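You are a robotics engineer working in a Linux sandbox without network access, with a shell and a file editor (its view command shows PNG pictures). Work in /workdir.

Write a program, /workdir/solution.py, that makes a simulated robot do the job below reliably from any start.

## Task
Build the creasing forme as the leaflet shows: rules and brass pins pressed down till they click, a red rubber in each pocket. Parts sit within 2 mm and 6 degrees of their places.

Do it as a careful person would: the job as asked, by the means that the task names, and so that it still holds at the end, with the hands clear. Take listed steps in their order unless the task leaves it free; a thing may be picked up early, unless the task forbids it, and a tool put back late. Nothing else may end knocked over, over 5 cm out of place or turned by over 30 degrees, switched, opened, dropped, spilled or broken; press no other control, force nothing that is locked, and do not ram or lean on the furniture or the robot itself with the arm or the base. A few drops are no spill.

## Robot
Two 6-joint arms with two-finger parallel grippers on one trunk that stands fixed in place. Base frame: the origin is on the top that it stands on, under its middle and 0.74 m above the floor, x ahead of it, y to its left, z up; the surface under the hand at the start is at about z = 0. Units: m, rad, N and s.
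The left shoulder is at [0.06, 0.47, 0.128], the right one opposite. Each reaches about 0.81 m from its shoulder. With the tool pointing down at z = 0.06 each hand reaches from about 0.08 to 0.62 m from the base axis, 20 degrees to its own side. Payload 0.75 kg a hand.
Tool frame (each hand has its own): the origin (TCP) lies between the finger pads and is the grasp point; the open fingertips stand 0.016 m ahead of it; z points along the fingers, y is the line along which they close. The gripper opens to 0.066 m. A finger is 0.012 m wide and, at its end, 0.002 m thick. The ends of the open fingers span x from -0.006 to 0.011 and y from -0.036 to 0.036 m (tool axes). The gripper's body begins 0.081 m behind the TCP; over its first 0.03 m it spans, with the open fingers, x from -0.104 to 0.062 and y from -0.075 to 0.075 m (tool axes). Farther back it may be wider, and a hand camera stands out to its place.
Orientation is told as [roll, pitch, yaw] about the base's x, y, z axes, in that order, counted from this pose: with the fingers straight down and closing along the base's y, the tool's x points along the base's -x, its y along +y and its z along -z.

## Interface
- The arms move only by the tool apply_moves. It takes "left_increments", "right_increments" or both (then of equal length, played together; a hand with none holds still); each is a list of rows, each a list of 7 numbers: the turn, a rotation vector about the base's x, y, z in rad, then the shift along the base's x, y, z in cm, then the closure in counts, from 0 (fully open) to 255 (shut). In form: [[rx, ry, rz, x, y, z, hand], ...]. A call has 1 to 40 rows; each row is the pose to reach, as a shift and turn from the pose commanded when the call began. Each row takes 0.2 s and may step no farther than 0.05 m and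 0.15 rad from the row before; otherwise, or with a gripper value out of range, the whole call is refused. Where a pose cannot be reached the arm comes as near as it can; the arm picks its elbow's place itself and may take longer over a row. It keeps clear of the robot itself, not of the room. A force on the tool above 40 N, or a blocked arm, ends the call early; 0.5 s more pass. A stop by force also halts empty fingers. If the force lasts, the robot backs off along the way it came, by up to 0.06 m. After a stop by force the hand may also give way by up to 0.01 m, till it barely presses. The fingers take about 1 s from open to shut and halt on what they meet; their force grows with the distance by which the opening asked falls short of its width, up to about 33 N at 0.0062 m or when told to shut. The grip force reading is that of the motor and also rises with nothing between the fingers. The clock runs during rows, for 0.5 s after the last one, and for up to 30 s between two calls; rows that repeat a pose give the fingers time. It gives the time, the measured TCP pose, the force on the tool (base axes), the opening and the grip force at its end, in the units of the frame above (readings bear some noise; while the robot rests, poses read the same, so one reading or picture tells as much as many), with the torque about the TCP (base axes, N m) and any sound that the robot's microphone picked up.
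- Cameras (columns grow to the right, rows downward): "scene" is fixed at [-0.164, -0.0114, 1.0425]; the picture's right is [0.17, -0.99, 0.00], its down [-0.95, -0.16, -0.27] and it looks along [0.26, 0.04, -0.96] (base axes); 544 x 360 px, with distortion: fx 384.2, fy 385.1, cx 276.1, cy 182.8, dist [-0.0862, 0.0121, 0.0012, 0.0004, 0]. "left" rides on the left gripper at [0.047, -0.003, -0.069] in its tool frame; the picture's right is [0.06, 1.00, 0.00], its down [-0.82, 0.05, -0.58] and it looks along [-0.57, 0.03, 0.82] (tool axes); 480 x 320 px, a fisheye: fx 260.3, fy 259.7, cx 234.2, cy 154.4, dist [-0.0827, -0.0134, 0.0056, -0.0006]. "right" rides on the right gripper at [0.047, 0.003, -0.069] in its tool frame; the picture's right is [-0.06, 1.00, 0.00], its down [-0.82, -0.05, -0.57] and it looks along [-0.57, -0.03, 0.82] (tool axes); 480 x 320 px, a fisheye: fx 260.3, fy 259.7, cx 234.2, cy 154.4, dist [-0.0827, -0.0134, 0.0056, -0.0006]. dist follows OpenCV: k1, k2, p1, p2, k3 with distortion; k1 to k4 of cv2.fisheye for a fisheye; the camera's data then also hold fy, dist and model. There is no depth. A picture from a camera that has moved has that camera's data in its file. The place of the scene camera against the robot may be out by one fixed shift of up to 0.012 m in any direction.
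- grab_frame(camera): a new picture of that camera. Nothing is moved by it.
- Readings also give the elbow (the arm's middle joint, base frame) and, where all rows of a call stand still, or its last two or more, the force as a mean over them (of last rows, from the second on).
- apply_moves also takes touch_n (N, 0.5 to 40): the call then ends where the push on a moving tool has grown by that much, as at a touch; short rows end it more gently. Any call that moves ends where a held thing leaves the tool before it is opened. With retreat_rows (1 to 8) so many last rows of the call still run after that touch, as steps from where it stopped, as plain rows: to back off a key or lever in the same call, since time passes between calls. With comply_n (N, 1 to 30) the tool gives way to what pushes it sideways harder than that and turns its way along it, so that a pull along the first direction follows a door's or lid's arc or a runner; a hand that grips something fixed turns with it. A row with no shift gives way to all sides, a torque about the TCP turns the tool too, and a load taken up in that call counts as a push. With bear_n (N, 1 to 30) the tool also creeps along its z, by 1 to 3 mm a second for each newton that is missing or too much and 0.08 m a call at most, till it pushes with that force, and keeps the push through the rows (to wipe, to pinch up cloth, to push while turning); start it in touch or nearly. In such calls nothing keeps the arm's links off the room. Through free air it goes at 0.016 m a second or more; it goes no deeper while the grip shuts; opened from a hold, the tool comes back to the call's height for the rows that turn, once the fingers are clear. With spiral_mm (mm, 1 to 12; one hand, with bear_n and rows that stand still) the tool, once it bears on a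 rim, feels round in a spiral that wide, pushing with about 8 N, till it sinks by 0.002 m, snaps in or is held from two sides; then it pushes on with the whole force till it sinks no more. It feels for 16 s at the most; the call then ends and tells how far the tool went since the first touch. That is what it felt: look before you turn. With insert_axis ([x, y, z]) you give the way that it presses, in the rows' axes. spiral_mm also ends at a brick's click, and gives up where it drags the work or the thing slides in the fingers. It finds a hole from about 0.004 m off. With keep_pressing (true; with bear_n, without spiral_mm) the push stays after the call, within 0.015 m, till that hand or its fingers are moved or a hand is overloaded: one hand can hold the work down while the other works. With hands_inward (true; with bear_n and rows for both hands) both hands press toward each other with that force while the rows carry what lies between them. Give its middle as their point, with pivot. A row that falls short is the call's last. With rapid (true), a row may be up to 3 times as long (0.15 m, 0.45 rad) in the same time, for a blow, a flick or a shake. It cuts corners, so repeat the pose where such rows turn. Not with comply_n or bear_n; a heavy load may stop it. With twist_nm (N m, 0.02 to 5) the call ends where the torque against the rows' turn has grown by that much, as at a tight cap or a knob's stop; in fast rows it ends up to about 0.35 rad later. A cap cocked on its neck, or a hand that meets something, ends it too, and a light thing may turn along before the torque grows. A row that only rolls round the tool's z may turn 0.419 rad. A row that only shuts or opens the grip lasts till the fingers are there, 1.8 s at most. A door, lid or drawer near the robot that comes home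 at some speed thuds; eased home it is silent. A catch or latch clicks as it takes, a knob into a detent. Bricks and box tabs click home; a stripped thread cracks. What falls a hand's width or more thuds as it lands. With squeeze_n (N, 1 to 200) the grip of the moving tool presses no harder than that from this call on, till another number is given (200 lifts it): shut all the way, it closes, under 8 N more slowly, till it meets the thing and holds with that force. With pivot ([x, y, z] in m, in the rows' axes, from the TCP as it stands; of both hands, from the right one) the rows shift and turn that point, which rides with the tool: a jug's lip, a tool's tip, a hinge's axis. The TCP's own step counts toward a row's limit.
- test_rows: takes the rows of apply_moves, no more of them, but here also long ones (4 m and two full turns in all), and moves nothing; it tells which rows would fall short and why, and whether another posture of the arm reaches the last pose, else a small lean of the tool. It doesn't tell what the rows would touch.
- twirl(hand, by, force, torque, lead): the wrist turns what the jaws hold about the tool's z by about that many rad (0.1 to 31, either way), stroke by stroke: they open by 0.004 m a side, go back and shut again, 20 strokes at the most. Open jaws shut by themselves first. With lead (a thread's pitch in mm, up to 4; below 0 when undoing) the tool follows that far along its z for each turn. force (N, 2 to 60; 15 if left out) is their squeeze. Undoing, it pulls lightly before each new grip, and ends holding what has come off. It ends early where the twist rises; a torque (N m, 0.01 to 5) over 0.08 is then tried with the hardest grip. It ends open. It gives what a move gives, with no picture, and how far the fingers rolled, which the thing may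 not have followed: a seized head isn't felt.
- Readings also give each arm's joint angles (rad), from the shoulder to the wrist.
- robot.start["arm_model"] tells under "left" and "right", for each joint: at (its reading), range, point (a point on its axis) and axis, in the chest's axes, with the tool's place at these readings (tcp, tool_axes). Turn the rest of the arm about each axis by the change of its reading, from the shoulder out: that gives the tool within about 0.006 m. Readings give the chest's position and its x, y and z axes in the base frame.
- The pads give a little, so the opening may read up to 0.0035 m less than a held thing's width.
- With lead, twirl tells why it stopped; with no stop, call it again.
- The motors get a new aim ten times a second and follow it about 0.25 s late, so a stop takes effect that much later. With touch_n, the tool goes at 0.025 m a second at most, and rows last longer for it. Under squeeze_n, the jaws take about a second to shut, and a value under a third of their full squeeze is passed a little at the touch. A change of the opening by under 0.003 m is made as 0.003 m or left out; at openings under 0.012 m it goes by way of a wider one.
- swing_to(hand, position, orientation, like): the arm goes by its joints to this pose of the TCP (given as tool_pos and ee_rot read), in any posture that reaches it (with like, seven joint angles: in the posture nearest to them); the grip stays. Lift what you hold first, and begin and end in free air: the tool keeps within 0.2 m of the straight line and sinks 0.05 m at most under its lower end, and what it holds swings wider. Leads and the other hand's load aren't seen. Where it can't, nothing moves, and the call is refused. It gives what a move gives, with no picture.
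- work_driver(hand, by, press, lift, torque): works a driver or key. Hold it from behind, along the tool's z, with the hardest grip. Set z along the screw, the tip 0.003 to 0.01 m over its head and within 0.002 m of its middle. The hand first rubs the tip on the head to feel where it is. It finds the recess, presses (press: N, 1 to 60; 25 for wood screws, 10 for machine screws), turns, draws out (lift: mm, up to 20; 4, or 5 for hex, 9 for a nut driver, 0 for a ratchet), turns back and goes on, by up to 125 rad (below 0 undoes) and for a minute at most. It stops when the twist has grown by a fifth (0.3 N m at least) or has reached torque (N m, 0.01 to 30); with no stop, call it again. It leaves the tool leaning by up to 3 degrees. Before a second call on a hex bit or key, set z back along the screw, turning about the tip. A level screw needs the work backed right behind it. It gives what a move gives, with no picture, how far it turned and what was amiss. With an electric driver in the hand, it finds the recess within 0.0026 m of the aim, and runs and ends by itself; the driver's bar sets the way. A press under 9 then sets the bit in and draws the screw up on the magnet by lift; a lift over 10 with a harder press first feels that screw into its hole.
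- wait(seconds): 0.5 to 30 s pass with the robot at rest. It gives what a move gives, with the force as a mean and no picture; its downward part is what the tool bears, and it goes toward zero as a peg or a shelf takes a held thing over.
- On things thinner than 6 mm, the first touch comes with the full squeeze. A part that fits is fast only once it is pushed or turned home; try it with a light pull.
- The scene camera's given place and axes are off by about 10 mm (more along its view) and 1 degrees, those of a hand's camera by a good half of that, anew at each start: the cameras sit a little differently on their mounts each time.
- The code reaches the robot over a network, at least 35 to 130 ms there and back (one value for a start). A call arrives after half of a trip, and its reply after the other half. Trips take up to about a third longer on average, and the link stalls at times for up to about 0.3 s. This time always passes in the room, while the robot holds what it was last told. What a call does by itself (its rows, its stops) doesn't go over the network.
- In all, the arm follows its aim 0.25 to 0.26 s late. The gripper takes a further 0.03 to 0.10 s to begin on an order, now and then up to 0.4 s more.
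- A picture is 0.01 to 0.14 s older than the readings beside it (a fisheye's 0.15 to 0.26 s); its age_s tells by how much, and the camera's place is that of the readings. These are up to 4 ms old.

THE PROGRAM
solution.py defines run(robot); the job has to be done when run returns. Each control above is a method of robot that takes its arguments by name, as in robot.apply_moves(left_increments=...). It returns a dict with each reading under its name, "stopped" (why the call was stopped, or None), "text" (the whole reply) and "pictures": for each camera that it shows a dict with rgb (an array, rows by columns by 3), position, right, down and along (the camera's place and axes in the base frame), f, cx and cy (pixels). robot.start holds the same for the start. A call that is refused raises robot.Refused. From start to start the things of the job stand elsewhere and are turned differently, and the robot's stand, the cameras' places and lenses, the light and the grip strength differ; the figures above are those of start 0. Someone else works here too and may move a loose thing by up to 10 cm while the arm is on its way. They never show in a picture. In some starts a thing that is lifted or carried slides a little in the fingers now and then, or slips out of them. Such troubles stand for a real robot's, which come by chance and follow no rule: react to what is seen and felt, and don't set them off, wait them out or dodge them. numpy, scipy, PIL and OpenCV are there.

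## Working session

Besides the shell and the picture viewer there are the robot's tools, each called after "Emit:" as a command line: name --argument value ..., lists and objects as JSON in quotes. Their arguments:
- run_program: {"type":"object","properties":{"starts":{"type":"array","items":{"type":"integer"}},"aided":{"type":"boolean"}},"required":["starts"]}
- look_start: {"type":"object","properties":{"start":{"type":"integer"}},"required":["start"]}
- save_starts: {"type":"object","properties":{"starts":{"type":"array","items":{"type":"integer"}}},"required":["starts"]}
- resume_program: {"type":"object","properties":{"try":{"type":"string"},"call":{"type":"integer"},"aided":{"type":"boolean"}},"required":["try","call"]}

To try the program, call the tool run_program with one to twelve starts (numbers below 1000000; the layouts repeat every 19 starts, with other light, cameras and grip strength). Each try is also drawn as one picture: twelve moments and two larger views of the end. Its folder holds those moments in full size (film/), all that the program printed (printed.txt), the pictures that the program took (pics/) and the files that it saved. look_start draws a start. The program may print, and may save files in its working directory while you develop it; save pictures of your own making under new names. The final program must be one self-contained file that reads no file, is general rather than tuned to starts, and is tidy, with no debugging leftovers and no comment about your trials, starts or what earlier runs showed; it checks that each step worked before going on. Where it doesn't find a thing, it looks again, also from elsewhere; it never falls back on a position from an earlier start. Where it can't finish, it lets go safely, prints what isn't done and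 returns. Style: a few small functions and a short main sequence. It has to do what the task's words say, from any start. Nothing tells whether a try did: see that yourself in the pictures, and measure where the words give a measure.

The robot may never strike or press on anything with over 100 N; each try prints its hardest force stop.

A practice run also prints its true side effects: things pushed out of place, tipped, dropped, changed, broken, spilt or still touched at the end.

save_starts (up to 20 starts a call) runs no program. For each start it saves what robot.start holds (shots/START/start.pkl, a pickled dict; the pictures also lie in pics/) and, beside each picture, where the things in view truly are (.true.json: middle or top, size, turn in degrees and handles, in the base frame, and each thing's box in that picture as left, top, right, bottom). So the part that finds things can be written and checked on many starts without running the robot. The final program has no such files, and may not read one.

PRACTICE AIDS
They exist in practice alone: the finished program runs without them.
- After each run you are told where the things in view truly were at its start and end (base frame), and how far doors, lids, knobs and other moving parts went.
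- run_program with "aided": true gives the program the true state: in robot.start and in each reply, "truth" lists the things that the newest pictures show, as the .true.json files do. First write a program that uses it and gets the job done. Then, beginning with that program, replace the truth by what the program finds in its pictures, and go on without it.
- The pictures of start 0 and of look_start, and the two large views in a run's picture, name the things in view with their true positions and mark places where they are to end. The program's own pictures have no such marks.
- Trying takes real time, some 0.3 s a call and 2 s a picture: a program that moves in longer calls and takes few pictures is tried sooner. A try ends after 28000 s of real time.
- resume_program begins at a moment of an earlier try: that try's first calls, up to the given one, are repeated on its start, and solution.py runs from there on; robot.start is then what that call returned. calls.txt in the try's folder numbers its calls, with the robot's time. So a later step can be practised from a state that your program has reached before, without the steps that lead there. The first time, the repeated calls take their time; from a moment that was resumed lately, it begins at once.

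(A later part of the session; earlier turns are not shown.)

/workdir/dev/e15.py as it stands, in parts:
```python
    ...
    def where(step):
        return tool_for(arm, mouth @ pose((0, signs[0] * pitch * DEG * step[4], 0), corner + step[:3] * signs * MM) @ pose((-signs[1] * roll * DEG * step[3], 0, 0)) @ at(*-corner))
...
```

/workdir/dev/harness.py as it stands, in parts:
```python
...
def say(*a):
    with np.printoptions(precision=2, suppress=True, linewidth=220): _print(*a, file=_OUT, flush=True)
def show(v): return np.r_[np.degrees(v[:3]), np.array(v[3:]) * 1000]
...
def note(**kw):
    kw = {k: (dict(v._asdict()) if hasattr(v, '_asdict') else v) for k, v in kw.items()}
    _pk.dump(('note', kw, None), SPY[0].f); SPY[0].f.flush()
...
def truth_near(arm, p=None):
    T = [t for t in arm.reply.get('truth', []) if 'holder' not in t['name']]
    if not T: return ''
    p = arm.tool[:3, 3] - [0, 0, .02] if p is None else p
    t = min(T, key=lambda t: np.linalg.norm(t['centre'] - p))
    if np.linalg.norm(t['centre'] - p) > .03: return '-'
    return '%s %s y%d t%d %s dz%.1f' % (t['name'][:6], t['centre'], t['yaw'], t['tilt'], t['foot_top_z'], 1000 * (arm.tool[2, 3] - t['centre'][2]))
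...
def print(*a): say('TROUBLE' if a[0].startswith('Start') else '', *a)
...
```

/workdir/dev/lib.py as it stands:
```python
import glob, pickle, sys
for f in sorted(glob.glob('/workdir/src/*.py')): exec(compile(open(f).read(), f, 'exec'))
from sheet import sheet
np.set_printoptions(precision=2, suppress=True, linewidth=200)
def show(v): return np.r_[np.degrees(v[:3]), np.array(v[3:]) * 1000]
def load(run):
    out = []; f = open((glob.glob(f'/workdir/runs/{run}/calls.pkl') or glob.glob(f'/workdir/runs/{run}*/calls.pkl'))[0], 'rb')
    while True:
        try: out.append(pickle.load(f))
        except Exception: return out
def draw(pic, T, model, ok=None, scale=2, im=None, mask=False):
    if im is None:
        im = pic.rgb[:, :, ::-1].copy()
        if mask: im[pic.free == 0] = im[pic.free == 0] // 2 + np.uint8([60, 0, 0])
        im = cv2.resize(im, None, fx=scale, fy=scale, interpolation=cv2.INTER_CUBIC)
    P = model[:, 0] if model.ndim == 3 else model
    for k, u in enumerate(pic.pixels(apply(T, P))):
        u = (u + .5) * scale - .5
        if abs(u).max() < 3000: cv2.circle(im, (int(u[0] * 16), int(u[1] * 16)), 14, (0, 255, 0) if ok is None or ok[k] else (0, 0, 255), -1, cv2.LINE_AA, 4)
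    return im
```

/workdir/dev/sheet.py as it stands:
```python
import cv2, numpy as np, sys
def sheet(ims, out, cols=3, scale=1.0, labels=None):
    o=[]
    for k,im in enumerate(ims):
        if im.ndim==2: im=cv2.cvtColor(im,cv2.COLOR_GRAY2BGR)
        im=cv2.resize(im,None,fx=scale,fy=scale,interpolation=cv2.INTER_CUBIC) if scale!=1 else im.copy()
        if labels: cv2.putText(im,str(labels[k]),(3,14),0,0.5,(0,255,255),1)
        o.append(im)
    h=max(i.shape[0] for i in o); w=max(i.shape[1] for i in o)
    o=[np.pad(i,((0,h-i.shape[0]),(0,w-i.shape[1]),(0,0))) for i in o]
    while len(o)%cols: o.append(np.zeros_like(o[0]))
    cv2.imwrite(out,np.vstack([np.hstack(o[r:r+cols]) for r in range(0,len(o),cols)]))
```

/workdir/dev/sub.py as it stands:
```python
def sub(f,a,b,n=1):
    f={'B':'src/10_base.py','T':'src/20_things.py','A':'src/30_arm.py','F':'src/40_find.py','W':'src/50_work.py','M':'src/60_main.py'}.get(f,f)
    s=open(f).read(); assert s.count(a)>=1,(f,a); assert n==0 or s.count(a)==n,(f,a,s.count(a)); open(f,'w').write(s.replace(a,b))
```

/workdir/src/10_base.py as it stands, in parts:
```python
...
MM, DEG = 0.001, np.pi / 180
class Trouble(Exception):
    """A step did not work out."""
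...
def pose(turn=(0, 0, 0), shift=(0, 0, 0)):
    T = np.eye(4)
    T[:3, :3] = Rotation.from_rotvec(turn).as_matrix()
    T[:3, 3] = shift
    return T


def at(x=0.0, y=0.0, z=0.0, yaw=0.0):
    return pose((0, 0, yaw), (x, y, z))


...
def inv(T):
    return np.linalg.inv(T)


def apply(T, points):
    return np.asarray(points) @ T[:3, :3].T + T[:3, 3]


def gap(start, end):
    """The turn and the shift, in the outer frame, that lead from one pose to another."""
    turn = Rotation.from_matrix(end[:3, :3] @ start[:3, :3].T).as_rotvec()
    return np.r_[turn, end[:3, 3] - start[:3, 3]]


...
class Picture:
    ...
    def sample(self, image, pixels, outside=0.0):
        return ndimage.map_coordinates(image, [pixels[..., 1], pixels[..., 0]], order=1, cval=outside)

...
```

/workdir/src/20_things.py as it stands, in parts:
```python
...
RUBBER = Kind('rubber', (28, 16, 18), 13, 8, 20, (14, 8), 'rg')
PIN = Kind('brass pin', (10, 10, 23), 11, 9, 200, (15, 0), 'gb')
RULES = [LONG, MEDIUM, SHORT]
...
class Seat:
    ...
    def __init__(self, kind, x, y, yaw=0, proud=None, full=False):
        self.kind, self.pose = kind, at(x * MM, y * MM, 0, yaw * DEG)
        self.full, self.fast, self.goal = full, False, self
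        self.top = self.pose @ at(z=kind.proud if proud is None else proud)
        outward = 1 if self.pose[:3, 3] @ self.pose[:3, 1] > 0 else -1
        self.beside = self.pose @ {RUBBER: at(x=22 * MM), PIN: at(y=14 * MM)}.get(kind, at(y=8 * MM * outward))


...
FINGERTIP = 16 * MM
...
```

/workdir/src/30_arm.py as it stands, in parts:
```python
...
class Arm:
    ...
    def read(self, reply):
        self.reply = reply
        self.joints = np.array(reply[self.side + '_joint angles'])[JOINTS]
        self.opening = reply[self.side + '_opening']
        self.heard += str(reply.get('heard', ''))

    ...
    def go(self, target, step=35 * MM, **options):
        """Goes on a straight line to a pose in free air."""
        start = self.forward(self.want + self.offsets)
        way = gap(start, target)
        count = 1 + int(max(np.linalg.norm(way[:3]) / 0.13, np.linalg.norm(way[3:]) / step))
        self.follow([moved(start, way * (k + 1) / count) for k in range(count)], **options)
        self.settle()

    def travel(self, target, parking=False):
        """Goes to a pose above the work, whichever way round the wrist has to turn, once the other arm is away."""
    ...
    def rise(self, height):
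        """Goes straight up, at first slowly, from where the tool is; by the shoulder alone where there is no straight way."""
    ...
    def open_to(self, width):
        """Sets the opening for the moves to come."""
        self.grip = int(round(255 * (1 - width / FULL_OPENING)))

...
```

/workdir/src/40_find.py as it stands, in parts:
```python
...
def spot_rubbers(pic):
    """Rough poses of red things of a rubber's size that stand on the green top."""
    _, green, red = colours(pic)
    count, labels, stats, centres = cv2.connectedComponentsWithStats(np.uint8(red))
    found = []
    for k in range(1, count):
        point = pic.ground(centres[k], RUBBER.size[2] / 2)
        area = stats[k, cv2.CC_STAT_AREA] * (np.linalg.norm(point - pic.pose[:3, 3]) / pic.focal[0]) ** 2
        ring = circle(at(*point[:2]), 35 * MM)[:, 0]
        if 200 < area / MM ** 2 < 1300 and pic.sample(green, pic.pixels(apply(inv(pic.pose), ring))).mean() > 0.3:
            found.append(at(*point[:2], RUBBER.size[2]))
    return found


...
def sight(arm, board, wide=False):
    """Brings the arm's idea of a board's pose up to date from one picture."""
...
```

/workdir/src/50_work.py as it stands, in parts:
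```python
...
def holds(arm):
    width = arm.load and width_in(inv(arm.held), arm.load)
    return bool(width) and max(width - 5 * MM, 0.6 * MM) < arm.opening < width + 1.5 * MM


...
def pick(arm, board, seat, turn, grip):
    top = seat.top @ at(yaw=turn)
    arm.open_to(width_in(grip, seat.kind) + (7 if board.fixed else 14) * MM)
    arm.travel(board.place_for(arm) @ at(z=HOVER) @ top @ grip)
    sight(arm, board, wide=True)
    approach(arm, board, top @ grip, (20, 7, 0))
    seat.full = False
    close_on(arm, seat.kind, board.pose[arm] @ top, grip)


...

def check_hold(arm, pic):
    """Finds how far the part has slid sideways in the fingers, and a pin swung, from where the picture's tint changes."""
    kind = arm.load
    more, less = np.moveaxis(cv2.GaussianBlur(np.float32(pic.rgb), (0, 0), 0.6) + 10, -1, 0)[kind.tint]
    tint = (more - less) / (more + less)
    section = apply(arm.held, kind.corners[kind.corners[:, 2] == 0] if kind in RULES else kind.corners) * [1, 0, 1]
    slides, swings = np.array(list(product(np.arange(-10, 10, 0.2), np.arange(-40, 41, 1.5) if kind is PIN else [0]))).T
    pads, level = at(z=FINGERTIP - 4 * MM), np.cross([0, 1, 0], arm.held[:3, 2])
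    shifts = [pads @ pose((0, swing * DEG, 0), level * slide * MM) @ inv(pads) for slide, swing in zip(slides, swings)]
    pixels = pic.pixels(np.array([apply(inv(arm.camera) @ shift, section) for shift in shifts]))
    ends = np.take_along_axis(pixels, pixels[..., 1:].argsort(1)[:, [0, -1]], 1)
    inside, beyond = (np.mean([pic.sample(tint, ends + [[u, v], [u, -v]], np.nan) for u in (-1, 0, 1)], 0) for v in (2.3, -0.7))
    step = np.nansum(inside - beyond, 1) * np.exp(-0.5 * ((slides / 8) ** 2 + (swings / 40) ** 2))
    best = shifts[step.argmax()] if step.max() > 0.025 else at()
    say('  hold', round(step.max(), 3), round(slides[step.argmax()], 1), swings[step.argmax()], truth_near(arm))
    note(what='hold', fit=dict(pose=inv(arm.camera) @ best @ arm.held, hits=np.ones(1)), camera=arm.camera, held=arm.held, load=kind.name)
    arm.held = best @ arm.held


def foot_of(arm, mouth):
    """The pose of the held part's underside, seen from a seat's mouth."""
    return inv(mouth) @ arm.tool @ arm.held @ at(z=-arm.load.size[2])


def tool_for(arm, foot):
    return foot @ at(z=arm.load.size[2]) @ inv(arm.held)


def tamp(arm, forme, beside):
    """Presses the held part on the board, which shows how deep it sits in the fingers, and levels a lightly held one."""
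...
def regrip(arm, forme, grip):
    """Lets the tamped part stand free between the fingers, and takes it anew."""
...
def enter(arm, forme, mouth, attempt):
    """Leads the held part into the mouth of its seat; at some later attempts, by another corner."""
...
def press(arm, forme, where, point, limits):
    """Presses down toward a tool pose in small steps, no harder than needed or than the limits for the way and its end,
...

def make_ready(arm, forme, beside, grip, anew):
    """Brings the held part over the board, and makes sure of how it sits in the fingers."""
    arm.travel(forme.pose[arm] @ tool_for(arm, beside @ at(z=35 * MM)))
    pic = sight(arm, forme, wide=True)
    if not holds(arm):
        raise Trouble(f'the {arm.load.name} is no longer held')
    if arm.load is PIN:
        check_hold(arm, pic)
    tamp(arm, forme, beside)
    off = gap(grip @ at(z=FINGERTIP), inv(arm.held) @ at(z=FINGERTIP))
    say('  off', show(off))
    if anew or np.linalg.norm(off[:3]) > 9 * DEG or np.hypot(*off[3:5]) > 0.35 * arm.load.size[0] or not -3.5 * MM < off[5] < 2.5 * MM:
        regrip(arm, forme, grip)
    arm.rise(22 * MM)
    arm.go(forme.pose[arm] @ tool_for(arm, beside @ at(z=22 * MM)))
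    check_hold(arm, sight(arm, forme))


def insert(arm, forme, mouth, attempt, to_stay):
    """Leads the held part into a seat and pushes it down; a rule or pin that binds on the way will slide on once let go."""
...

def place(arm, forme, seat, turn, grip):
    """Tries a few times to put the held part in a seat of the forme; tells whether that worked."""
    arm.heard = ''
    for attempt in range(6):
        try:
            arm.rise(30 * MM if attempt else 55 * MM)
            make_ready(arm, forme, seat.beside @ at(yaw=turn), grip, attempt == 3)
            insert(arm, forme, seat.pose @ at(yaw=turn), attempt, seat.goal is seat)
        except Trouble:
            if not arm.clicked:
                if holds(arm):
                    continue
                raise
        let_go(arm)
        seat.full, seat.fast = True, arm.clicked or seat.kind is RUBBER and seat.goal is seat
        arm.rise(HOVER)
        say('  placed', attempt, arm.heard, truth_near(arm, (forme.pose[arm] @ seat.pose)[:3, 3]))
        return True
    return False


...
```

View /workdir/v/a.png

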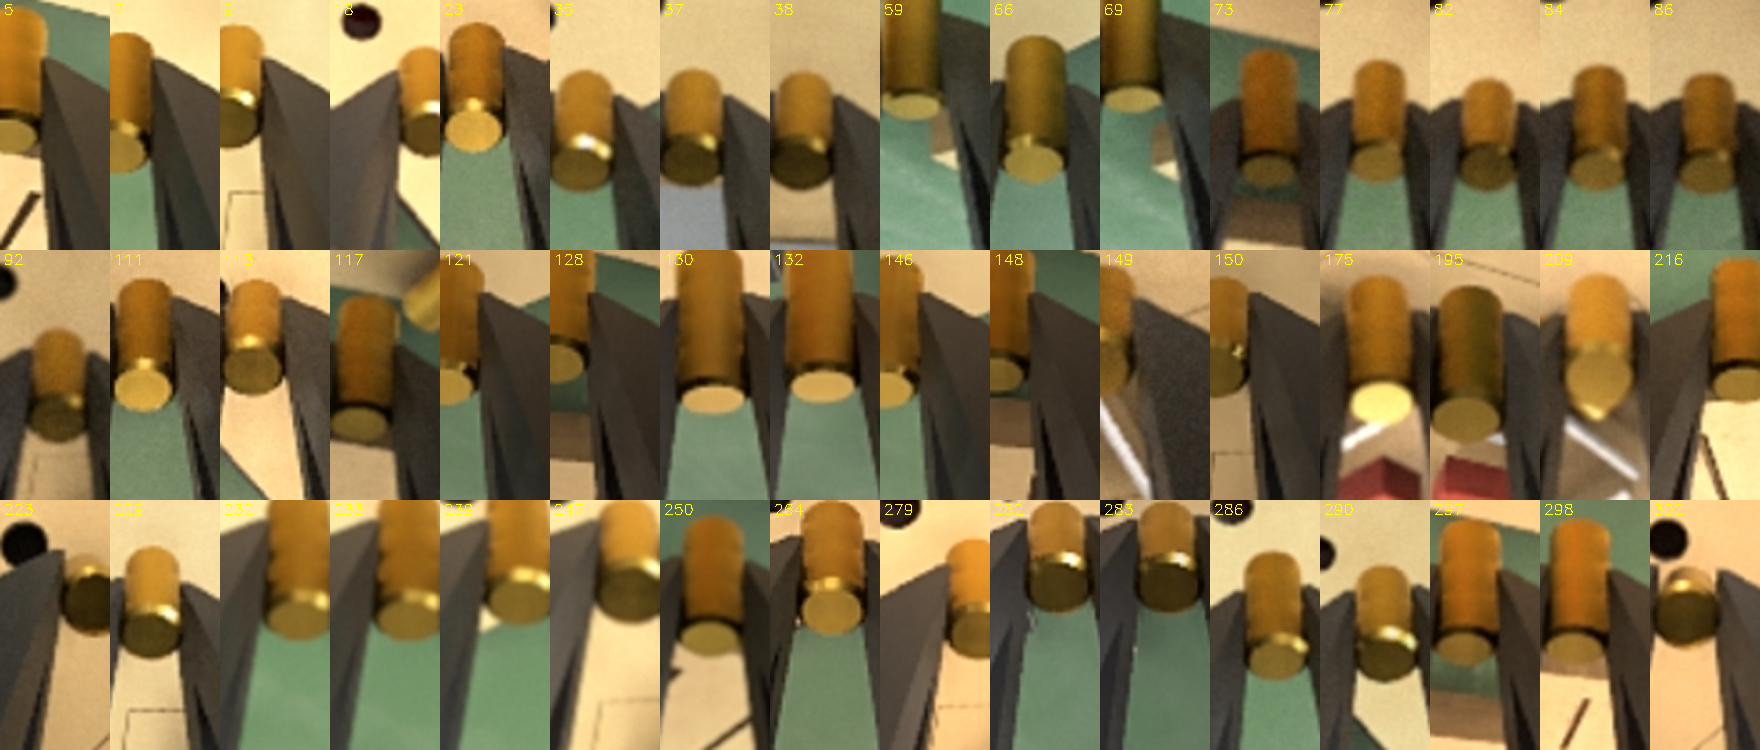

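```bash
cd /workdir && for d in runs/032_* runs/033_*; do awk -v d=${d##*/} '/^(long|medium|short|rubber|brass).*\[\(/{ if(rel==2){rel=3} else rel=($0~/ False /); name=$1} rel==1&&/^  pushed/{p=$2" "$4} rel==1&&/^  placed/{rel=2; c=$3} rel==3&&/^  tamp/{t=$0} rel==3&&/^  off/{print d, name, "pushed/left", p, c, $0; rel=0}' $d/out.txt; done | cut -c1-130
```

```text
032_start14 medium pushed/left 1.5 0.9 medium   off [ 0.    0.23  0.    0.39  0.   -1.26]
032_start14 rubber pushed/left 6.6 0.1 ejecti   off [ 0.   -0.11  0.   -0.39  0.   -1.46]
032_start16 brass pushed/left 3.1 3.5 -   off [ 0.    0.29  0.    1.29  0.   -2.69]
032_start212 long pushed/left 1.5 2.9 long   off [ 0.    0.09  0.   -0.18  0.   -2.15]
032_start212 medium pushed/left 1.5 1.1 medium   off [ 0.    0.54  0.    0.37  0.   -1.04]
032_start212 brass pushed/left 5.3 1.3 brass   off [ 0.   -0.21  0.    0.59  0.   -2.64]
032_start214 long pushed/left 1.5 2.5 -   off [ 0.    0.61  0.   -0.66  0.   -1.2 ]
032_start214 short pushed/left 1.5 2.7 short   off [ 0.    0.45  0.   -0.27  0.   -0.37]
032_start214 brass pushed/left 8.5 7.0 -   off [ 0.    0.93  0.    0.86  0.   -5.38]
032_start217 brass pushed/left 8.5 3.6 brass   off [ 0.    0.66  0.   -0.42  0.   -2.24]
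032_start217 brass pushed/left 5.3 3.2 -   off [ 0.    0.57  0.    0.15  0.   -0.18]
032_start217 brass pushed/left 8.5 6.5 brass   off [ 0.    0.41  0.    0.01  0.   -6.5 ]
032_start224 rubber pushed/left 6.6 0.7 ejecti   off [ 0.   -0.06  0.   -0.63  0.   -1.3 ]
032_start226 rubber pushed/left 6.6 0.5 ejecti   off [ 0.   -0.02  0.   -0.74  0.   -1.63]
033_start212 long pushed/left 1.5 2.0 long   off [ 0.   -0.38  0.    0.58  0.   -0.62]
033_start212 brass pushed/left 8.5 4.1 brass   off [ 0.   11.5   0.   -3.94  0.    1.46]
033_start212 brass pushed/left 3.1 3.0 -   off [ 0.   -7.48  0.   -4.65  0.   -3.35]
033_start217 brass pushed/left 8.5 7.1 brass   off [ 0.   23.69  0.    0.79  0.   -2.51]
033_start217 brass pushed/left 8.5 6.1 -   off [ 0.   -9.93  0.   -4.83  0.   -5.49]
033_start226 rubber pushed/left 6.6 -0.4 ejecti   off [ 0.    0.17  0.   -0.48  0.   -0.31]
033_start392 medium pushed/left 1.5 1.8 medium   off [ 0.    0.1   0.    0.29  0.   -1.02]
033_start392 short pushed/left 3.1 1.8 short   off [ 0.    0.22  0.   -0.92  0.   -2.09]
033_start392 rubber pushed/left 6.6 -0.2 ejecti   off [ 0.   -0.03  0.    0.55  0.   -0.57]
033_start393 medium pushed/left 1.5 2.7 medium   off [ 0.    0.25  0.   -0.31  0.   -1.44]
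033_start393 rubber pushed/left 6.6 -0.1 ejecti   off [ 0.   -0.29  0.    0.76  0.   -1.57]
033_start398 rubber pushed/left 6.6 0.3 ejecti   off [ 0.    0.32  0.   -0.22  0.   -1.07]
```

```bash
cd /workdir && cat > dev/pine.py <<'EOF'
import sys; sys.path.insert(0,'/workdir/dev')
import lib; from lib import *
LOG=[]; lib.say=lambda *a: LOG.append(a); lib.note=lambda **k:0; lib.truth_near=lambda a:''
P=pickle.load(open('/workdir/dev/pins.pkl','rb'))
class A: pass
def new(arm,pic,cap=0.35,w=0.15,w2=0.1):
    kind=arm.load
    colour=np.moveaxis(np.log(cv2.GaussianBlur(np.float32(pic.rgb),(0,0),0.6)+10),-1,0)
    section = apply(arm.held, kind.corners) * [1, 0, 1]
    slides, swings = np.array(list(product(np.arange(-10, 10, 0.2), np.arange(-40, 41, 1.5)))).T
    pads, level = at(z=FINGERTIP - 4 * MM), np.cross([0, 1, 0], arm.held[:3, 2])
    shifts = [pads @ pose((0, swing * DEG, 0), level * slide * MM) @ inv(pads) for slide, swing in zip(slides, swings)]
    pixels = pic.pixels(np.array([apply(inv(arm.camera) @ shift, section) for shift in shifts]))
    ends = np.take_along_axis(pixels, pixels[..., 1:].argsort(1)[:, [0, -1]], 1)
    top=pixels[:,kind.corners[:,2]==0]; rim=np.take_along_axis(top,top[...,1:].argsort(1)[:,:1],1)
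    ends=np.concatenate([ends,rim],1)
    inside, beyond = (np.array([np.mean([pic.sample(c, ends + [[u, v], [u, -v],[u,v2]], np.nan) for u in (-2,-1, 0, 1,2)], 0) for c in colour]) for v,v2 in ((2.3,2.5), (-0.7,-2.5)))
    ti,tb=(np.minimum(np.tanh((x[1]-x[2])/2),cap) for x in (inside,beyond))
    cd=np.minimum(np.linalg.norm(inside-beyond,axis=0),1.2)
    step=np.nansum((ti-tb)[:,:2],1)+np.nansum(cd*[w,w,w2],1)
    step=step*np.exp(-0.5 * ((slides / 8) ** 2 + (swings / 40) ** 2))
    k=step.argmax(); arm.held=shifts[k]@arm.held
    return step[k],slides[k],swings[k]
if __name__=='__main__':
  R=[]
  for i,p in enumerate(P):
    pic=Picture(p['pic']); r=[i]
    for f in (0,1):
        a=A(); a.load=PIN; a.held=p['held']; a.camera=p['camera']
        if f: r+=new(a,pic)
        else: check_hold(a,pic); r+=LOG[-1][1:4]
        p['h%d'%f]=a.held
    r.append(p['truth']['tilt'] if p['truth'] else -1); R.append(r)
  pickle.dump((P,np.array(R)),open('/workdir/dev/pine.pkl','wb'))
  R=np.array(R); d=np.where(abs(R[:,3]-R[:,6])>3.1)[0]; print(len(d)); print(R[d])
  ims=[]
  for i in d[:30]:
    p=P[i]; pic=Picture(p['pic']); C=PIN.corners[::2]; C=PIN.corners[(abs(PIN.corners[:,2])<1e-4)|(PIN.corners[:,2]<-0.0225)]
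    im=draw(pic,inv(p['camera'])@p['h0'],C,np.zeros(len(C),bool),3); im=draw(pic,inv(p['camera'])@p['h1'],C,None,3,im)
    c=pic.pixels(apply(inv(p['camera'])@p['held'],[0,0,-0.011]))*3; ims.append(im[max(0,int(c[1])-150):int(c[1])+150,int(c[0])-55:int(c[0])+55])
  sheet(ims,'/workdir/v/a.png',15,1,list(d))
EOF
time python3 dev/pine.py
```

```text
39
[[ 16.     0.33   1.    -1.     0.58   1.2    5.     0.  ]
 [ 46.     0.39   1.    -1.     0.55   2.2    5.    -1.  ]
 [ 49.     0.41   2.     0.5    0.6    2.2    5.     2.  ]
 [ 69.     0.4    1.6    3.5    0.61   2.     8.    -1.  ]
 [ 72.     0.4    1.4    0.5    0.58   2.     5.    -1.  ]
 [ 73.     0.45  -0.4   -2.5    0.58  -0.     2.    -1.  ]
 [ 77.     0.45   0.4   -4.     0.65   1.2    0.5   -1.  ]
 [ 78.     0.46   0.4    3.5    0.71   0.8    8.    -1.  ]
 [ 81.     0.46  -0.2   -4.     0.63   0.4    0.5   -1.  ]
 [ 88.     0.45   0.2  -13.     0.63   1.2   -7.    -1.  ]
 [ 94.     0.48   1.    -1.     0.7    1.4    3.5    0.  ]
 [ 95.     0.42   0.8   -1.     0.58   1.2    3.5    0.  ]
 [ 97.     0.37   0.4    0.5    0.54   0.4    5.     1.  ]
 [ 98.     0.44   0.6   -2.5    0.52   1.     2.    -1.  ]
 [115.     0.42   0.8    2.     0.67   0.8    6.5   -1.  ]
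 [117.     0.4    2.6    6.5    0.57   3.    11.     1.  ]
 [125.     0.38   0.6    2.     0.68   0.8    8.    -1.  ]
 [127.     0.4   -4.2  -16.     0.61   1.8   12.5   -1.  ]
 [132.     0.39   0.6   -1.     0.6    1.     3.5   -1.  ]
 [144.     0.49   0.8   -1.     0.76   1.2    5.     1.  ]
 [148.     0.38   2.2    9.5    0.54   0.6    3.5   -1.  ]
 [155.     0.52  -0.     5.     0.72   0.8   11.    -1.  ]
 [165.     0.29  -3.6   14.     0.53  -0.2    0.5   -1.  ]
 [168.     0.34   0.4   -5.5    0.5    1.    -1.    -1.  ]
 [170.     0.39   0.8    0.5    0.56   1.2    5.     2.  ]
 [177.     0.35   2.8   -4.     0.52   3.2    0.5    2.  ]
 [180.     0.4   -0.2   -1.     0.61   0.4    3.5   -1.  ]
 [199.     0.46   1.    -1.     0.72   1.6    3.5    1.  ]
 [207.     0.28   2.2   11.     0.36   3.4   20.     1.  ]
 [209.     0.29   0.6    2.     0.4    1.6    9.5    1.  ]
 [213.     0.38  -3.8  -25.     0.47  -3.   -20.5   -1.  ]
 [219.     0.47   1.2    6.5    0.65  -0.2    2.    -1.  ]
 [222.     0.33   0.2   -7.     0.56   0.2    0.5   -1.  ]
 [223.     0.37  -0.    -1.     0.58  -0.     8.    -1.  ]
 [250.     0.45  -0.2   -4.     0.71   0.4    0.5   -1.  ]
 [270.     0.45   1.6   -1.     0.58   2.2    3.5   -1.  ]
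 [274.     0.37   2.2   -1.     0.46   3.2    5.    -1.  ]
 [288.     0.41   0.6   -2.5    0.62   1.2    2.    -1.  ]
 [300.     0.46  -1.8   -5.5    0.73  -1.    -1.    -1.  ]]
real	1m53.147s
user	1m48.363s
sys	0m4.954s
```

View /workdir/v/a.png

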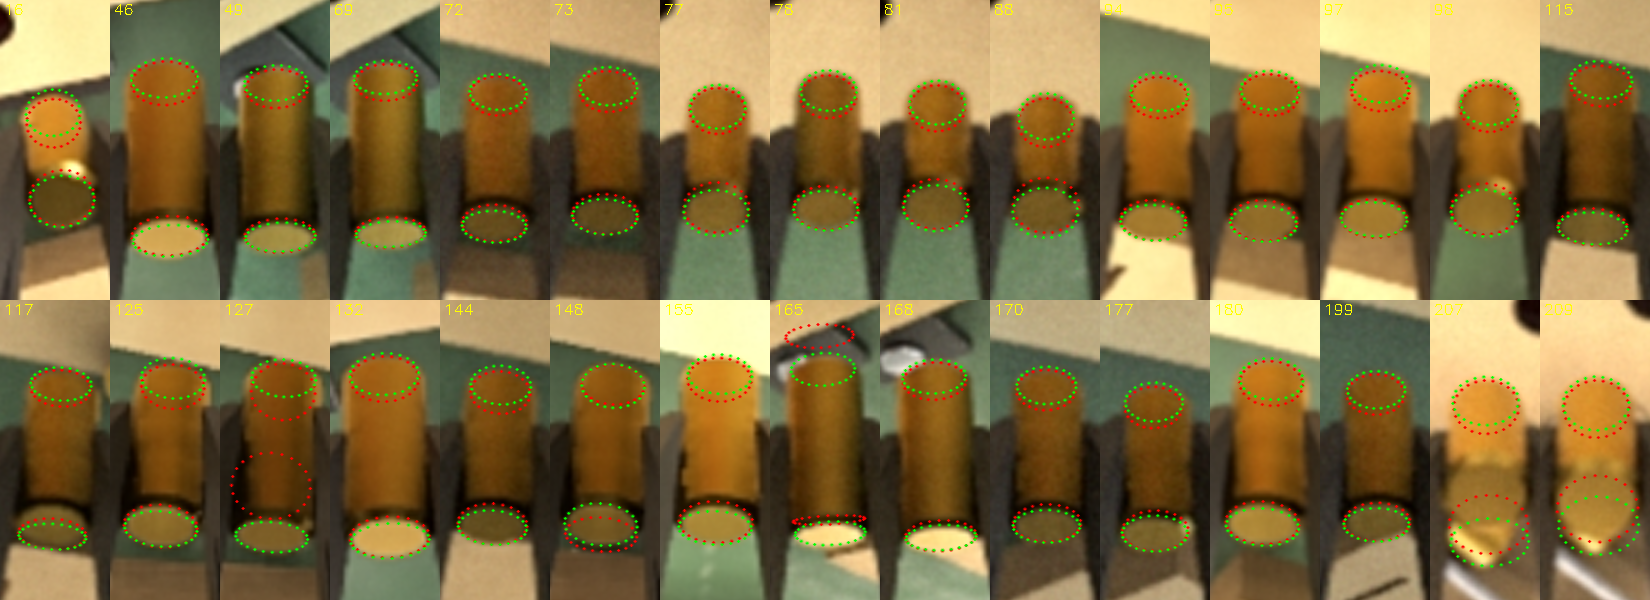

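```bash
cd /workdir && cat > dev/pine2.py <<'EOF'
import sys; sys.path.insert(0,'/workdir/dev')
import lib; from lib import *
P,R=pickle.load(open('/workdir/dev/pine.pkl','rb'))
kind=PIN
slides, swings = np.array(list(product(np.arange(-10, 10, 0.2), np.arange(-40, 41, 1.5)))).T
pads=at(z=FINGERTIP - 4 * MM)
D=[]
for p in P:
    pic=Picture(p['pic']); level=np.cross([0,1,0],p['held'][:3,2])
    S=np.tile(np.eye(4),(len(slides),1,1)); S[:,:3,:3]=Rotation.from_rotvec(np.c_[0*swings,swings*DEG,0*swings]).as_matrix(); S[:,:3,3]=level*slides[:,None]*MM
    S=inv(p['camera'])@pads@S@inv(pads)
    section=apply(p['held'],kind.corners)*[1,0,1]
    pixels=pic.pixels(np.einsum('kij,nj->kni',S[:,:3,:3],section)+S[:,None,:3,3])
    ends = np.take_along_axis(pixels, pixels[..., 1:].argsort(1)[:, [0, -1]], 1)
    top=pixels[:,kind.corners[:,2]==0]; rim=np.take_along_axis(top,top[...,1:].argsort(1)[:,:1],1)
    D.append((pic,np.concatenate([ends,rim],1)))
def ev(cap,w,w2,vi,vo,ps=40):
    out=[]
    for pic,ends in D:
        colour=np.moveaxis(np.log(cv2.blur(np.float32(pic.rgb),(3,1))+10),-1,0)
        inside, beyond = (np.array([pic.sample(c, ends + [[0, v], [0, -v],[0,v2]], np.nan) for c in colour]) for v,v2 in ((vi,2.5), (vo,-2.5)))
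        ti,tb=(np.minimum(np.tanh((x[1]-x[2])/2),cap) for x in (inside,beyond))
        cd=np.minimum(np.linalg.norm(inside-beyond,axis=0),1.2)
        step=(np.nansum((ti-tb)[:,:2],1)+np.nansum(cd*[w,w,w2],1))*np.exp(-0.5 * ((slides / 8) ** 2 + (swings / ps) ** 2))
        k=step.argmax(); out.append((slides[k],swings[k]))
    return np.array(out)
ref=R[:,6]-np.median(R[:,6]-R[:,3]); ok=(abs(R[:,3])<8)
print('old',R[ok,3].mean(),R[ok,3].std(),R[ok,2].mean(),R[ok,2].std())
for a in [(1,0,0,2.3,-.7),(.35,0,0,1.5,-1.5),(.35,.15,0,1.5,-1.5),(.35,.15,.1,1.5,-1.5),(.35,.15,0,1.2,-1.2),(.45,.15,0,1.5,-1.5),(.35,.3,0,1.5,-1.5),(.35,.3,.2,1.5,-1.5),(.35,.15,0,1.5,-1.5,25)]:
    o=ev(*a); print(a,'swing %.1f+-%.1f slide %.2f+-%.2f'%(o[ok,1].mean(),o[ok,1].std(),o[ok,0].mean(),o[ok,0].std()),'off:',[(i,int(o[i,1]),int(ref[i])) for i in range(len(P)) if abs(o[i,1]-ref[i])>7])
EOF
time python3 dev/pine2.py
```

```text
old 0.07454545454545454 2.583670270393593 0.5221818181818182 1.1769524450253883
(1, 0, 0, 2.3, -0.7) swing 0.3+-3.2 slide 0.51+-1.14 off: [(62, -26, 0), (127, -16, 11), (137, -16, 11), (148, 9, 2), (165, 14, -1), (204, -20, 11), (207, 11, 18), (223, -1, 6)]
(0.35, 0, 0, 1.5, -1.5) swing 0.3+-2.7 slide 0.34+-1.21 off: [(148, 9, 2), (165, 14, -1), (188, -5, -13), (201, 12, -25), (222, -11, -1)]
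(0.35, 0.15, 0, 1.5, -1.5) swing -0.4+-2.7 slide 0.33+-1.23 off: [(1, 12, 2), (148, 11, 2), (188, -5, -13), (201, -11, -25), (206, 14, -10), (207, 11, 18), (208, 6, -7), (209, 0, 8), (222, -11, -1)]
(0.35, 0.15, 0.1, 1.5, -1.5) swing -0.5+-2.6 slide 0.30+-1.18 off: [(188, -5, -13), (207, 9, 18), (208, 6, -7), (209, 0, 8)]
(0.35, 0.15, 0, 1.2, -1.2) swing -0.7+-3.0 slide 0.29+-1.27 off: [(1, 14, 2), (32, 9, 2), (148, 12, 2), (165, 17, -1), (188, -5, -13), (201, -13, -25), (206, 15, -10), (207, 11, 18), (208, 6, -7), (209, 0, 8), (222, -13, -1), (274, 12, 3)]
(0.45, 0.15, 0, 1.5, -1.5) swing -1.5+-2.7 slide 0.20+-1.25 off: [(1, 12, 2), (16, -4, 3), (148, 11, 2), (188, -5, -13), (204, -20, 11), (206, 14, -10), (207, 8, 18), (208, 5, -7), (209, -1, 8), (223, -1, 6)]
(0.35, 0.3, 0, 1.5, -1.5) swing -0.5+-2.9 slide 0.34+-1.26 off: [(1, 12, 2), (148, 9, 2), (165, 14, -1), (188, -5, -13), (204, -20, 11), (206, 14, -10), (207, 9, 18), (208, 6, -7), (274, 11, 3), (277, 11, 0)]
(0.35, 0.3, 0.2, 1.5, -1.5) swing -0.8+-2.8 slide 0.29+-1.19 off: [(144, -4, 3), (148, 9, 2), (188, -5, -13), (206, 14, -10), (207, 0, 18), (208, 6, -7)]
(0.35, 0.15, 0, 1.5, -1.5, 25) swing -0.4+-2.3 slide 0.31+-1.21 off: [(188, -5, -13), (201, -11, -25), (206, 14, -10), (207, 9, 18), (208, 6, -7), (209, 0, 8), (213, 2, -22)]
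real	0m47.405s
user	0m46.564s
sys	0m0.926s
```

```bash
cd /workdir && rm -rf src_v5 && cp -r src src_v5 && cat dev/sub.py && PYTHONPATH=dev python3 - <<'EOF'
from sub import sub
s=open('/workdir/src/50_work.py').read()
a=s.index('def check_hold'); b=s.index('def foot_of')
sub('W', s[a:b], '''def steps_at(pic, image, outlines, inner, outer):
    """By how much the image exceeds, so many pixels within the upper and the lower end of each outline, what lies beyond."""
    ends = np.take_along_axis(outlines, outlines[..., 1:].argsort(1)[:, [0, -1]], 1)
    inside, beyond = (np.mean([pic.sample(image, ends + [[u, v], [u, -v]], np.nan) for u in (-1, 0, 1)], 0) for v in (inner, -outer))
    return np.nan_to_num(inside - beyond)


def likeness(pic, kind, outlines):
    """How well each outline fits a held part: its tint ends there. A pin's shiny top shows by any change of colour."""
    colour = np.moveaxis(np.log(cv2.GaussianBlur(np.float32(pic.rgb), (0, 0), 0.6) + 10), -1, 0)
    tint = np.tanh(np.subtract(*colour[kind.tint]) / 2)
    if kind is not PIN:
        return steps_at(pic, tint, outlines, 2.3, 0.7).sum(1)
    whole, top = (np.minimum(np.linalg.norm([steps_at(pic, image, lines, reach, reach) for image in colour], axis=0), 1.2)
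                  for lines, reach in ((outlines, 1.5), (outlines[:, PIN.corners[:, 2] == 0], 2.5)))
    return (steps_at(pic, np.minimum(tint, 0.35), outlines, 1.5, 1.5) + 0.15 * whole).sum(1) + 0.1 * top[:, 0]


def check_hold(arm, pic):
    """Finds how far the part has slid sideways in the fingers, and a pin swung; a swing too small to be sure of counts as none."""
    kind = arm.load
    section = apply(arm.held, kind.corners[kind.corners[:, 2] == 0] if kind in RULES else kind.corners) * [1, 0, 1]
    slides, swings = np.array(list(product(np.arange(-10, 10, 0.2), np.arange(-39, 40, 1.5) if kind is PIN else [0]))).T
    pads, level = at(z=FINGERTIP - 4 * MM), np.cross([0, 1, 0], arm.held[:3, 2])
    shifts = [pads @ pose((0, swing * DEG, 0), level * slide * MM) @ inv(pads) for slide, swing in zip(slides, swings)]
    outlines = pic.pixels(np.array([apply(inv(arm.camera) @ shift, section) for shift in shifts]))
    scores = likeness(pic, kind, outlines) * np.exp(-0.5 * ((slides / 8) ** 2 + (swings / 40) ** 2))
    say('  raw swing', swings[scores.argmax()]) if kind is PIN else 0
    if abs(swings[scores.argmax()]) < 7:
        scores[swings != 0] = 0
    say('  hold', round(scores.max(), 3), round(slides[scores.argmax()], 1), swings[scores.argmax()], truth_near(arm))
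    note(what='hold', fit=dict(pose=inv(arm.camera) @ shifts[scores.argmax()] @ arm.held, hits=np.ones(1)), camera=arm.camera, held=arm.held, load=kind.name)
    if scores.max() > 0.025:
        arm.held = shifts[scores.argmax()] @ arm.held


''')
s=open('/workdir/src/50_work.py').read()
a=s.index('def make_ready'); b=s.index('def place(')
sub('W', s[a:b], '''def look_over(arm, forme, beside):
    arm.rise(22 * MM)
    arm.go(forme.pose[arm] @ tool_for(arm, beside @ at(z=22 * MM)))
    check_hold(arm, sight(arm, forme))


def make_ready(arm, forme, beside, grip, anew):
    """Brings the held part over the board, makes sure of how it sits in the fingers, and takes it anew if it sits badly."""
    arm.travel(forme.pose[arm] @ tool_for(arm, beside @ at(z=35 * MM)))
    sight(arm, forme, wide=True)
    if not holds(arm):
        raise Trouble(f'the {arm.load.name} is no longer held')
    tamp(arm, forme, beside)
    look_over(arm, forme, beside)
    off = gap(grip @ at(z=FINGERTIP), inv(arm.held) @ at(z=FINGERTIP))
    say('  off', show(off))
    if anew or np.linalg.norm(off[:3]) > 9.5 * DEG or np.hypot(*off[3:5]) > 0.4 * arm.load.size[0] or not -3.5 * MM < off[5] < 2.5 * MM:
        tamp(arm, forme, beside)
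        regrip(arm, forme, grip)
        look_over(arm, forme, beside)


def insert(arm, forme, seat, turn, attempt):
    """Leads the held part into a seat and pushes it down; a rule or pin that binds on the way is pressed home once let go."""
    mouth, depth = seat.pose @ at(yaw=turn), arm.load.size[2] - arm.load.proud
    enter(arm, forme, mouth, attempt)
    limits, enough = ((4, 4), 1.4 * MM) if arm.load is RUBBER else ((6, 18 * (seat.goal is seat)), depth - 4 * MM)
    seat.high = press(arm, forme, tool_for(arm, mouth @ at(z=-depth)), mouth[:3, 3], limits)
    if seat.high > enough:
        raise Trouble(f'the {arm.load.name} does not go down')


''')
sub('W', "insert(arm, forme, seat.pose @ at(yaw=turn), attempt, seat.goal is seat)", "insert(arm, forme, seat, turn, attempt)")
sub('W', '''    top = seat.top @ at(yaw=turn)
    arm.open_to(width_in''', '''    top = seat.top @ at(z=0.6 * seat.high, yaw=turn)
    arm.open_to(width_in''')
sub('W', "    seat.full = False\n    close_on", "    seat.full, seat.high = False, 0\n    close_on")
sub('T', "self.full, self.fast, self.goal = full, False, self", "self.full, self.fast, self.high, self.goal = full, False, 0, self")
sub('F', "count, labels, stats", "count, _, stats")
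EOF
grep -n "seat.high\|\.high" src/*.py; python3 dev/holdt.py 033 pin all | tail -30; python3 dev/holdt.py 033 short | tail -5;  python3 dev/holdt.py 033 rubber | tail -5
```

```text
def sub(f,a,b,n=1):
    f={'B':'src/10_base.py','T':'src/20_things.py','A':'src/30_arm.py','F':'src/40_find.py','W':'src/50_work.py','M':'src/60_main.py'}.get(f,f)
    s=open(f).read(); assert s.count(a)>=1,(f,a); assert n==0 or s.count(a)==n,(f,a,s.count(a)); open(f,'w').write(s.replace(a,b))
src/20_things.py:31:        self.full, self.fast, self.high, self.goal = full, False, 0, self
src/50_work.py:98:    top = seat.top @ at(z=0.6 * seat.high, yaw=turn)
src/50_work.py:103:    seat.full, seat.high = False, 0
src/50_work.py:326:    seat.high = press(arm, forme, tool_for(arm, mouth @ at(z=-depth)), mouth[:3, 3], limits)
src/50_work.py:327:    if seat.high > enough:
23 x err old rms 1.12 max 4.0, new mean 0.36 rms 1.26 max 4.7
start call | old x, tilt | new x, tilt | true tilt | step slide swing
 212.0  918.0   -0.3    0.8   -0.2    0.5    0.0 0.68    1.0    0.0
 212.0  926.0   -0.9    1.4   -1.1    1.2    2.0 0.66   -0.2    0.0
 212.0  961.0   -0.2   12.0    0.1   11.0   10.0 0.61    3.0  -10.5
 212.0  974.0    0.4    0.6    0.3    0.1    1.0 0.73    0.2    0.0
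 212.0 1130.0    0.1    0.4   -0.0    0.7    0.0 0.74    0.4    0.0
 212.0 1138.0   -0.1    0.8    0.0    0.3    1.0 0.69   -0.2    0.0
 217.0 1060.0    0.6    1.5    0.7    0.6    1.0 0.75    1.2    0.0
 217.0 1068.0    1.9    7.9    0.6    0.3    2.0 0.69   -0.4    0.0
 217.0 1210.0    4.0   10.7    4.7    0.5    1.0 0.20    6.6    0.0
 217.0 1231.0    0.7    9.1    0.5    7.1    2.0 0.45   -1.0    7.5
 217.0 1255.0   -0.2   11.2   -0.3   11.7   11.0 0.36   -2.8  -10.5
 217.0 1265.0    1.5   10.9    1.5    8.9    1.0 0.37    2.0    9.0
 217.0 1284.0    0.4    9.4    2.5    6.6   10.0 0.41    1.6    7.5
 217.0 1294.0    0.6    1.8    0.6    0.3    1.0 0.42    0.4    0.0
 217.0 1309.0   -2.1   11.9   -2.2   10.9   13.0 0.64   -5.0  -10.5
 217.0 1363.0   -0.2    1.6   -0.1    0.7    1.0 0.65    0.4    0.0
 217.0 1375.0   -0.3    0.8   -0.2    0.3    0.0 0.69    0.2    0.0
 380.0 1248.0    1.3    3.6    0.8    0.6    0.0 0.67    1.0    0.0
 380.0 1258.0    0.6    2.0    0.1    0.1    2.0 0.64   -1.4    0.0
 380.0 1358.0   -0.3    0.7   -0.5    0.9    1.0 0.81   -0.4    0.0
 380.0 1366.0    0.2    0.3    0.5    0.3    1.0 0.77    0.4    0.0
 393.0 1429.0    0.3    0.9    0.4    0.2    1.0 0.74    1.6    0.0
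 393.0 1439.0   -0.5    1.5   -0.4    0.5    1.0 0.74   -0.2    0.0
73 x err old rms 0.42 max 1.3, new mean 0.25 rms 0.42 max 1.3
start call | old x, tilt | new x, tilt | true tilt | step slide swing
56 x err old rms 0.39 max 0.9, new mean 0.17 rms 0.39 max 0.9
start call | old x, tilt | new x, tilt | true tilt | step slide swing
```

```bash
cd /workdir && PYTHONPATH=dev python3 - <<'EOF'
from sub import sub
sub('W', "        return abs(press(arm, forme, where, top[:3, 3], (10, 30))) < 3.5 * MM\n", "        left = press(arm, forme, where, top[:3, 3], (10, 30))\n        seat.high = max(left, 0)\n        return abs(left) < 3.5 * MM\n")
EOF
grep -n "^rubber\|TROUBLE\|draw out\|radius\|  opening\|\* \|^checkp" runs/033_start380/out.txt | grep -v "heard: snap" | awk '/rubber/{p=1} p' | cut -c1-210 | head -70
```

```text
630:rubber 88 0.92 [  0.06  -0.43 151.16  50.7  -91.97  15.26]
631:rubber [('right', 2.5, 10, array([-70.,   0.]))] True 817.0
634:TROUBLE Starting afresh: the rubber was not seen.
635:checkpoint 777
636:rubber 96 1.0 [   0.31   -0.45  155.01   48.79 -154.56   15.77]
637:rubber [('right', 2.5, 10, array([-70.,   0.]))] True 829.6
667:checkpoint 820
668:    * 878.7 right hand out of reach, approached as far as the arm can: row 16 (row 16: the arm would meet the robot's body; short by 0.015 m and 0.052 rad)
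670:rubber 70 0.73 [   0.39    0.19   40.47   -1.76 -277.21   15.99]
671:rubber [('right', 0.0, 0, array([-20.,   0.]))] True 881.0
701:checkpoint 867
702:    * 931.5 right hand out of reach, approached as far as the arm can: row 16 (row 16: the arm would meet the robot's body; short by 0.013 m and 0.035 rad)
704:rubber 84 0.88 [   0.16    0.1     4.69    4.91 -333.85   16.47]
705:draw out [   4.91 -333.85   16.47] [ -18.41 -276.41   16.47] [0.9, 0.9, 0.87, 0.82, 0.82, 0.76, 0.85]
707:  radius 0.15047548650332485
708:  opening 0.0297 ejecti [-0.005, -0.334, 0.009] y-83 t0 [0.0, 0.018] dz10.9
709:rubber 74 0.77 [   0.03    0.13    6.08  -15.63 -278.07   16.74]
710:rubber [('right', 0.1, 0, array([30.,  0.]))] True 948.1
740:checkpoint 922
741:    * 1000.8 right hand out of reach, approached as far as the arm can: row 16 (row 16: the arm would meet the robot's body; short by 0.01 m and 0.035 rad)
744:TROUBLE Starting afresh: the rubber was not found.
745:checkpoint 955
746:    * 1055.0 right hand out of reach, approached as far as the arm can: row 16 (row 16: the arm would meet the robot's body; short by 0.009 m and 0.035 rad)
749:TROUBLE Starting afresh: the rubber was not found.
750:checkpoint 987
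751:    * 1109.2 right hand out of reach, approached as far as the arm can: row 16 (row 16: the arm would meet the robot's body; short by 0.011 m and 0.035 rad)
754:TROUBLE Starting afresh: the rubber was not found.
755:checkpoint 1019
756:    * 1163.5 right hand out of reach, approached as far as the arm can: row 16 (row 16: the arm would meet the robot's body; short by 0.014 m and 0.035 rad)
759:TROUBLE Starting afresh: the rubber was not found.
760:checkpoint 1051
761:    * 1217.8 right hand out of reach, approached as far as the arm can: row 16 (row 16: the arm would meet the robot's body; short by 0.015 m and 0.052 rad)
764:TROUBLE Starting afresh: the rubber was not found.
765:checkpoint 1083
766:    * 1272.1 right hand out of reach, approached as far as the arm can: row 16 (row 16: the arm would meet the robot's body; short by 0.015 m and 0.052 rad)
769:TROUBLE Starting afresh: the rubber was not found.
770:checkpoint 1115
771:    * 1326.6 right hand out of reach, approached as far as the arm can: row 16 (row 16: the arm would meet the robot's body; short by 0.012 m and 0.035 rad)
774:TROUBLE Starting afresh: the rubber was not found.
775:checkpoint 1147
776:    * 1381.2 right hand out of reach, approached as far as the arm can: row 16 (row 16: the arm would meet the robot's body; short by 0.011 m and 0.035 rad)
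779:TROUBLE Starting afresh: the rubber was not found.
780:checkpoint 1179
781:    * 1435.4 right hand out of reach, approached as far as the arm can: row 16 (row 16: the arm would meet the robot's body; short by 0.01 m and 0.035 rad)
783:rubber 92 0.96 [  0.25   0.05 -28.88 -14.51 -64.08  14.78]
784:rubber [('right', 5.3, 28, array([80.,  0.]))] True 1468.0
812:checkpoint 1235
853:checkpoint 1286
868:checkpoint 1301
905:checkpoint 1346
```

```bash
cd /workdir && sed -n '741,790p' runs/033_start380/out.txt | grep -v "^      " | cut -c1-200 | sed -n '1,8p;38,50p'; cat dev/seq.py; python3 - <<'EOF'
import sys; sys.path.insert(0,'/workdir/dev')
from lib import *
L=[x for x in load('033_start380') if x[0]!='note']
print([ (i,L[i][1]['camera']) for i in range(955,990) if L[i][0]=='grab_frame'])
print([(t['name'],t['centre'],t.get('turn')) for t in L[0][2].get('truth',[]) if 'rubber' in t['name']])
ims=[];lab=[]
for i in range(955,988):
    if L[i][0]=='grab_frame':
        ims.append(L[i][2]['pictures'][L[i][1]['camera']]['rgb'][:,:,::-1]); lab.append(f'{i} {L[i][1]["camera"]}')
sheet(ims,'/workdir/v/a.png',4,0.75,lab)
EOF
```

```text
    * 1000.8 right hand out of reach, approached as far as the arm can: row 16 (row 16: the arm would meet the robot's body; short by 0.01 m and 0.035 rad)
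  failed the arm fell short
  failed the rubber was not found
TROUBLE Starting afresh: the rubber was not found.
checkpoint 955
    * 1055.0 right hand out of reach, approached as far as the arm can: row 16 (row 16: the arm would meet the robot's body; short by 0.009 m and 0.035 rad)
  failed the arm fell short
  failed the rubber was not found
  failed the rubber was not found
TROUBLE Starting afresh: the rubber was not found.
checkpoint 1179
    * 1435.4 right hand out of reach, approached as far as the arm can: row 16 (row 16: the arm would meet the robot's body; short by 0.01 m and 0.035 rad)
  failed the arm fell short
rubber 92 0.96 [  0.25   0.05 -28.88 -14.51 -64.08  14.78]
rubber [('right', 5.3, 28, array([80.,  0.]))] True 1468.0
  closed rubber [-0.16 -0.01  0.18  0.26  1.02 -1.04] opening 0.0263
"""seq.py RUN FROM TO [cols scale] -> v/a.png with the hand pictures taken in calls FROM..TO"""
import sys; sys.path.insert(0,'/workdir/dev')
from lib import *
L=[x for x in load(sys.argv[1]) if x[0]!='note']
ims=[];lab=[]
for i,(n,k,r) in enumerate(L):
    if n=='grab_frame' and int(sys.argv[2])<=i<=int(sys.argv[3]):
        ims.append(r['pictures'][k['camera']]['rgb'][:,:,::-1]); lab.append(i)
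cols=int(sys.argv[4]) if len(sys.argv)>4 else 3; sc=float(sys.argv[5]) if len(sys.argv)>5 else 1
sheet(ims,'/workdir/v/a.png',cols,sc,lab); print(lab)
[(956, 'scene'), (960, 'left'), (962, 'left'), (965, 'right'), (967, 'right'), (970, 'left'), (972, 'left'), (974, 'left'), (976, 'left'), (979, 'right'), (981, 'right'), (983, 'right'), (985, 'right'), (988, 'scene')]
[('ejection rubber', [0.04, -0.094, 0.009], None), ('ejection rubber', [0.039, -0.155, 0.009], None), ('ejection rubber', [-0.01, -0.278, 0.009], None), ('ejection rubber', [-0.005, -0.334, 0.009], None)]
```

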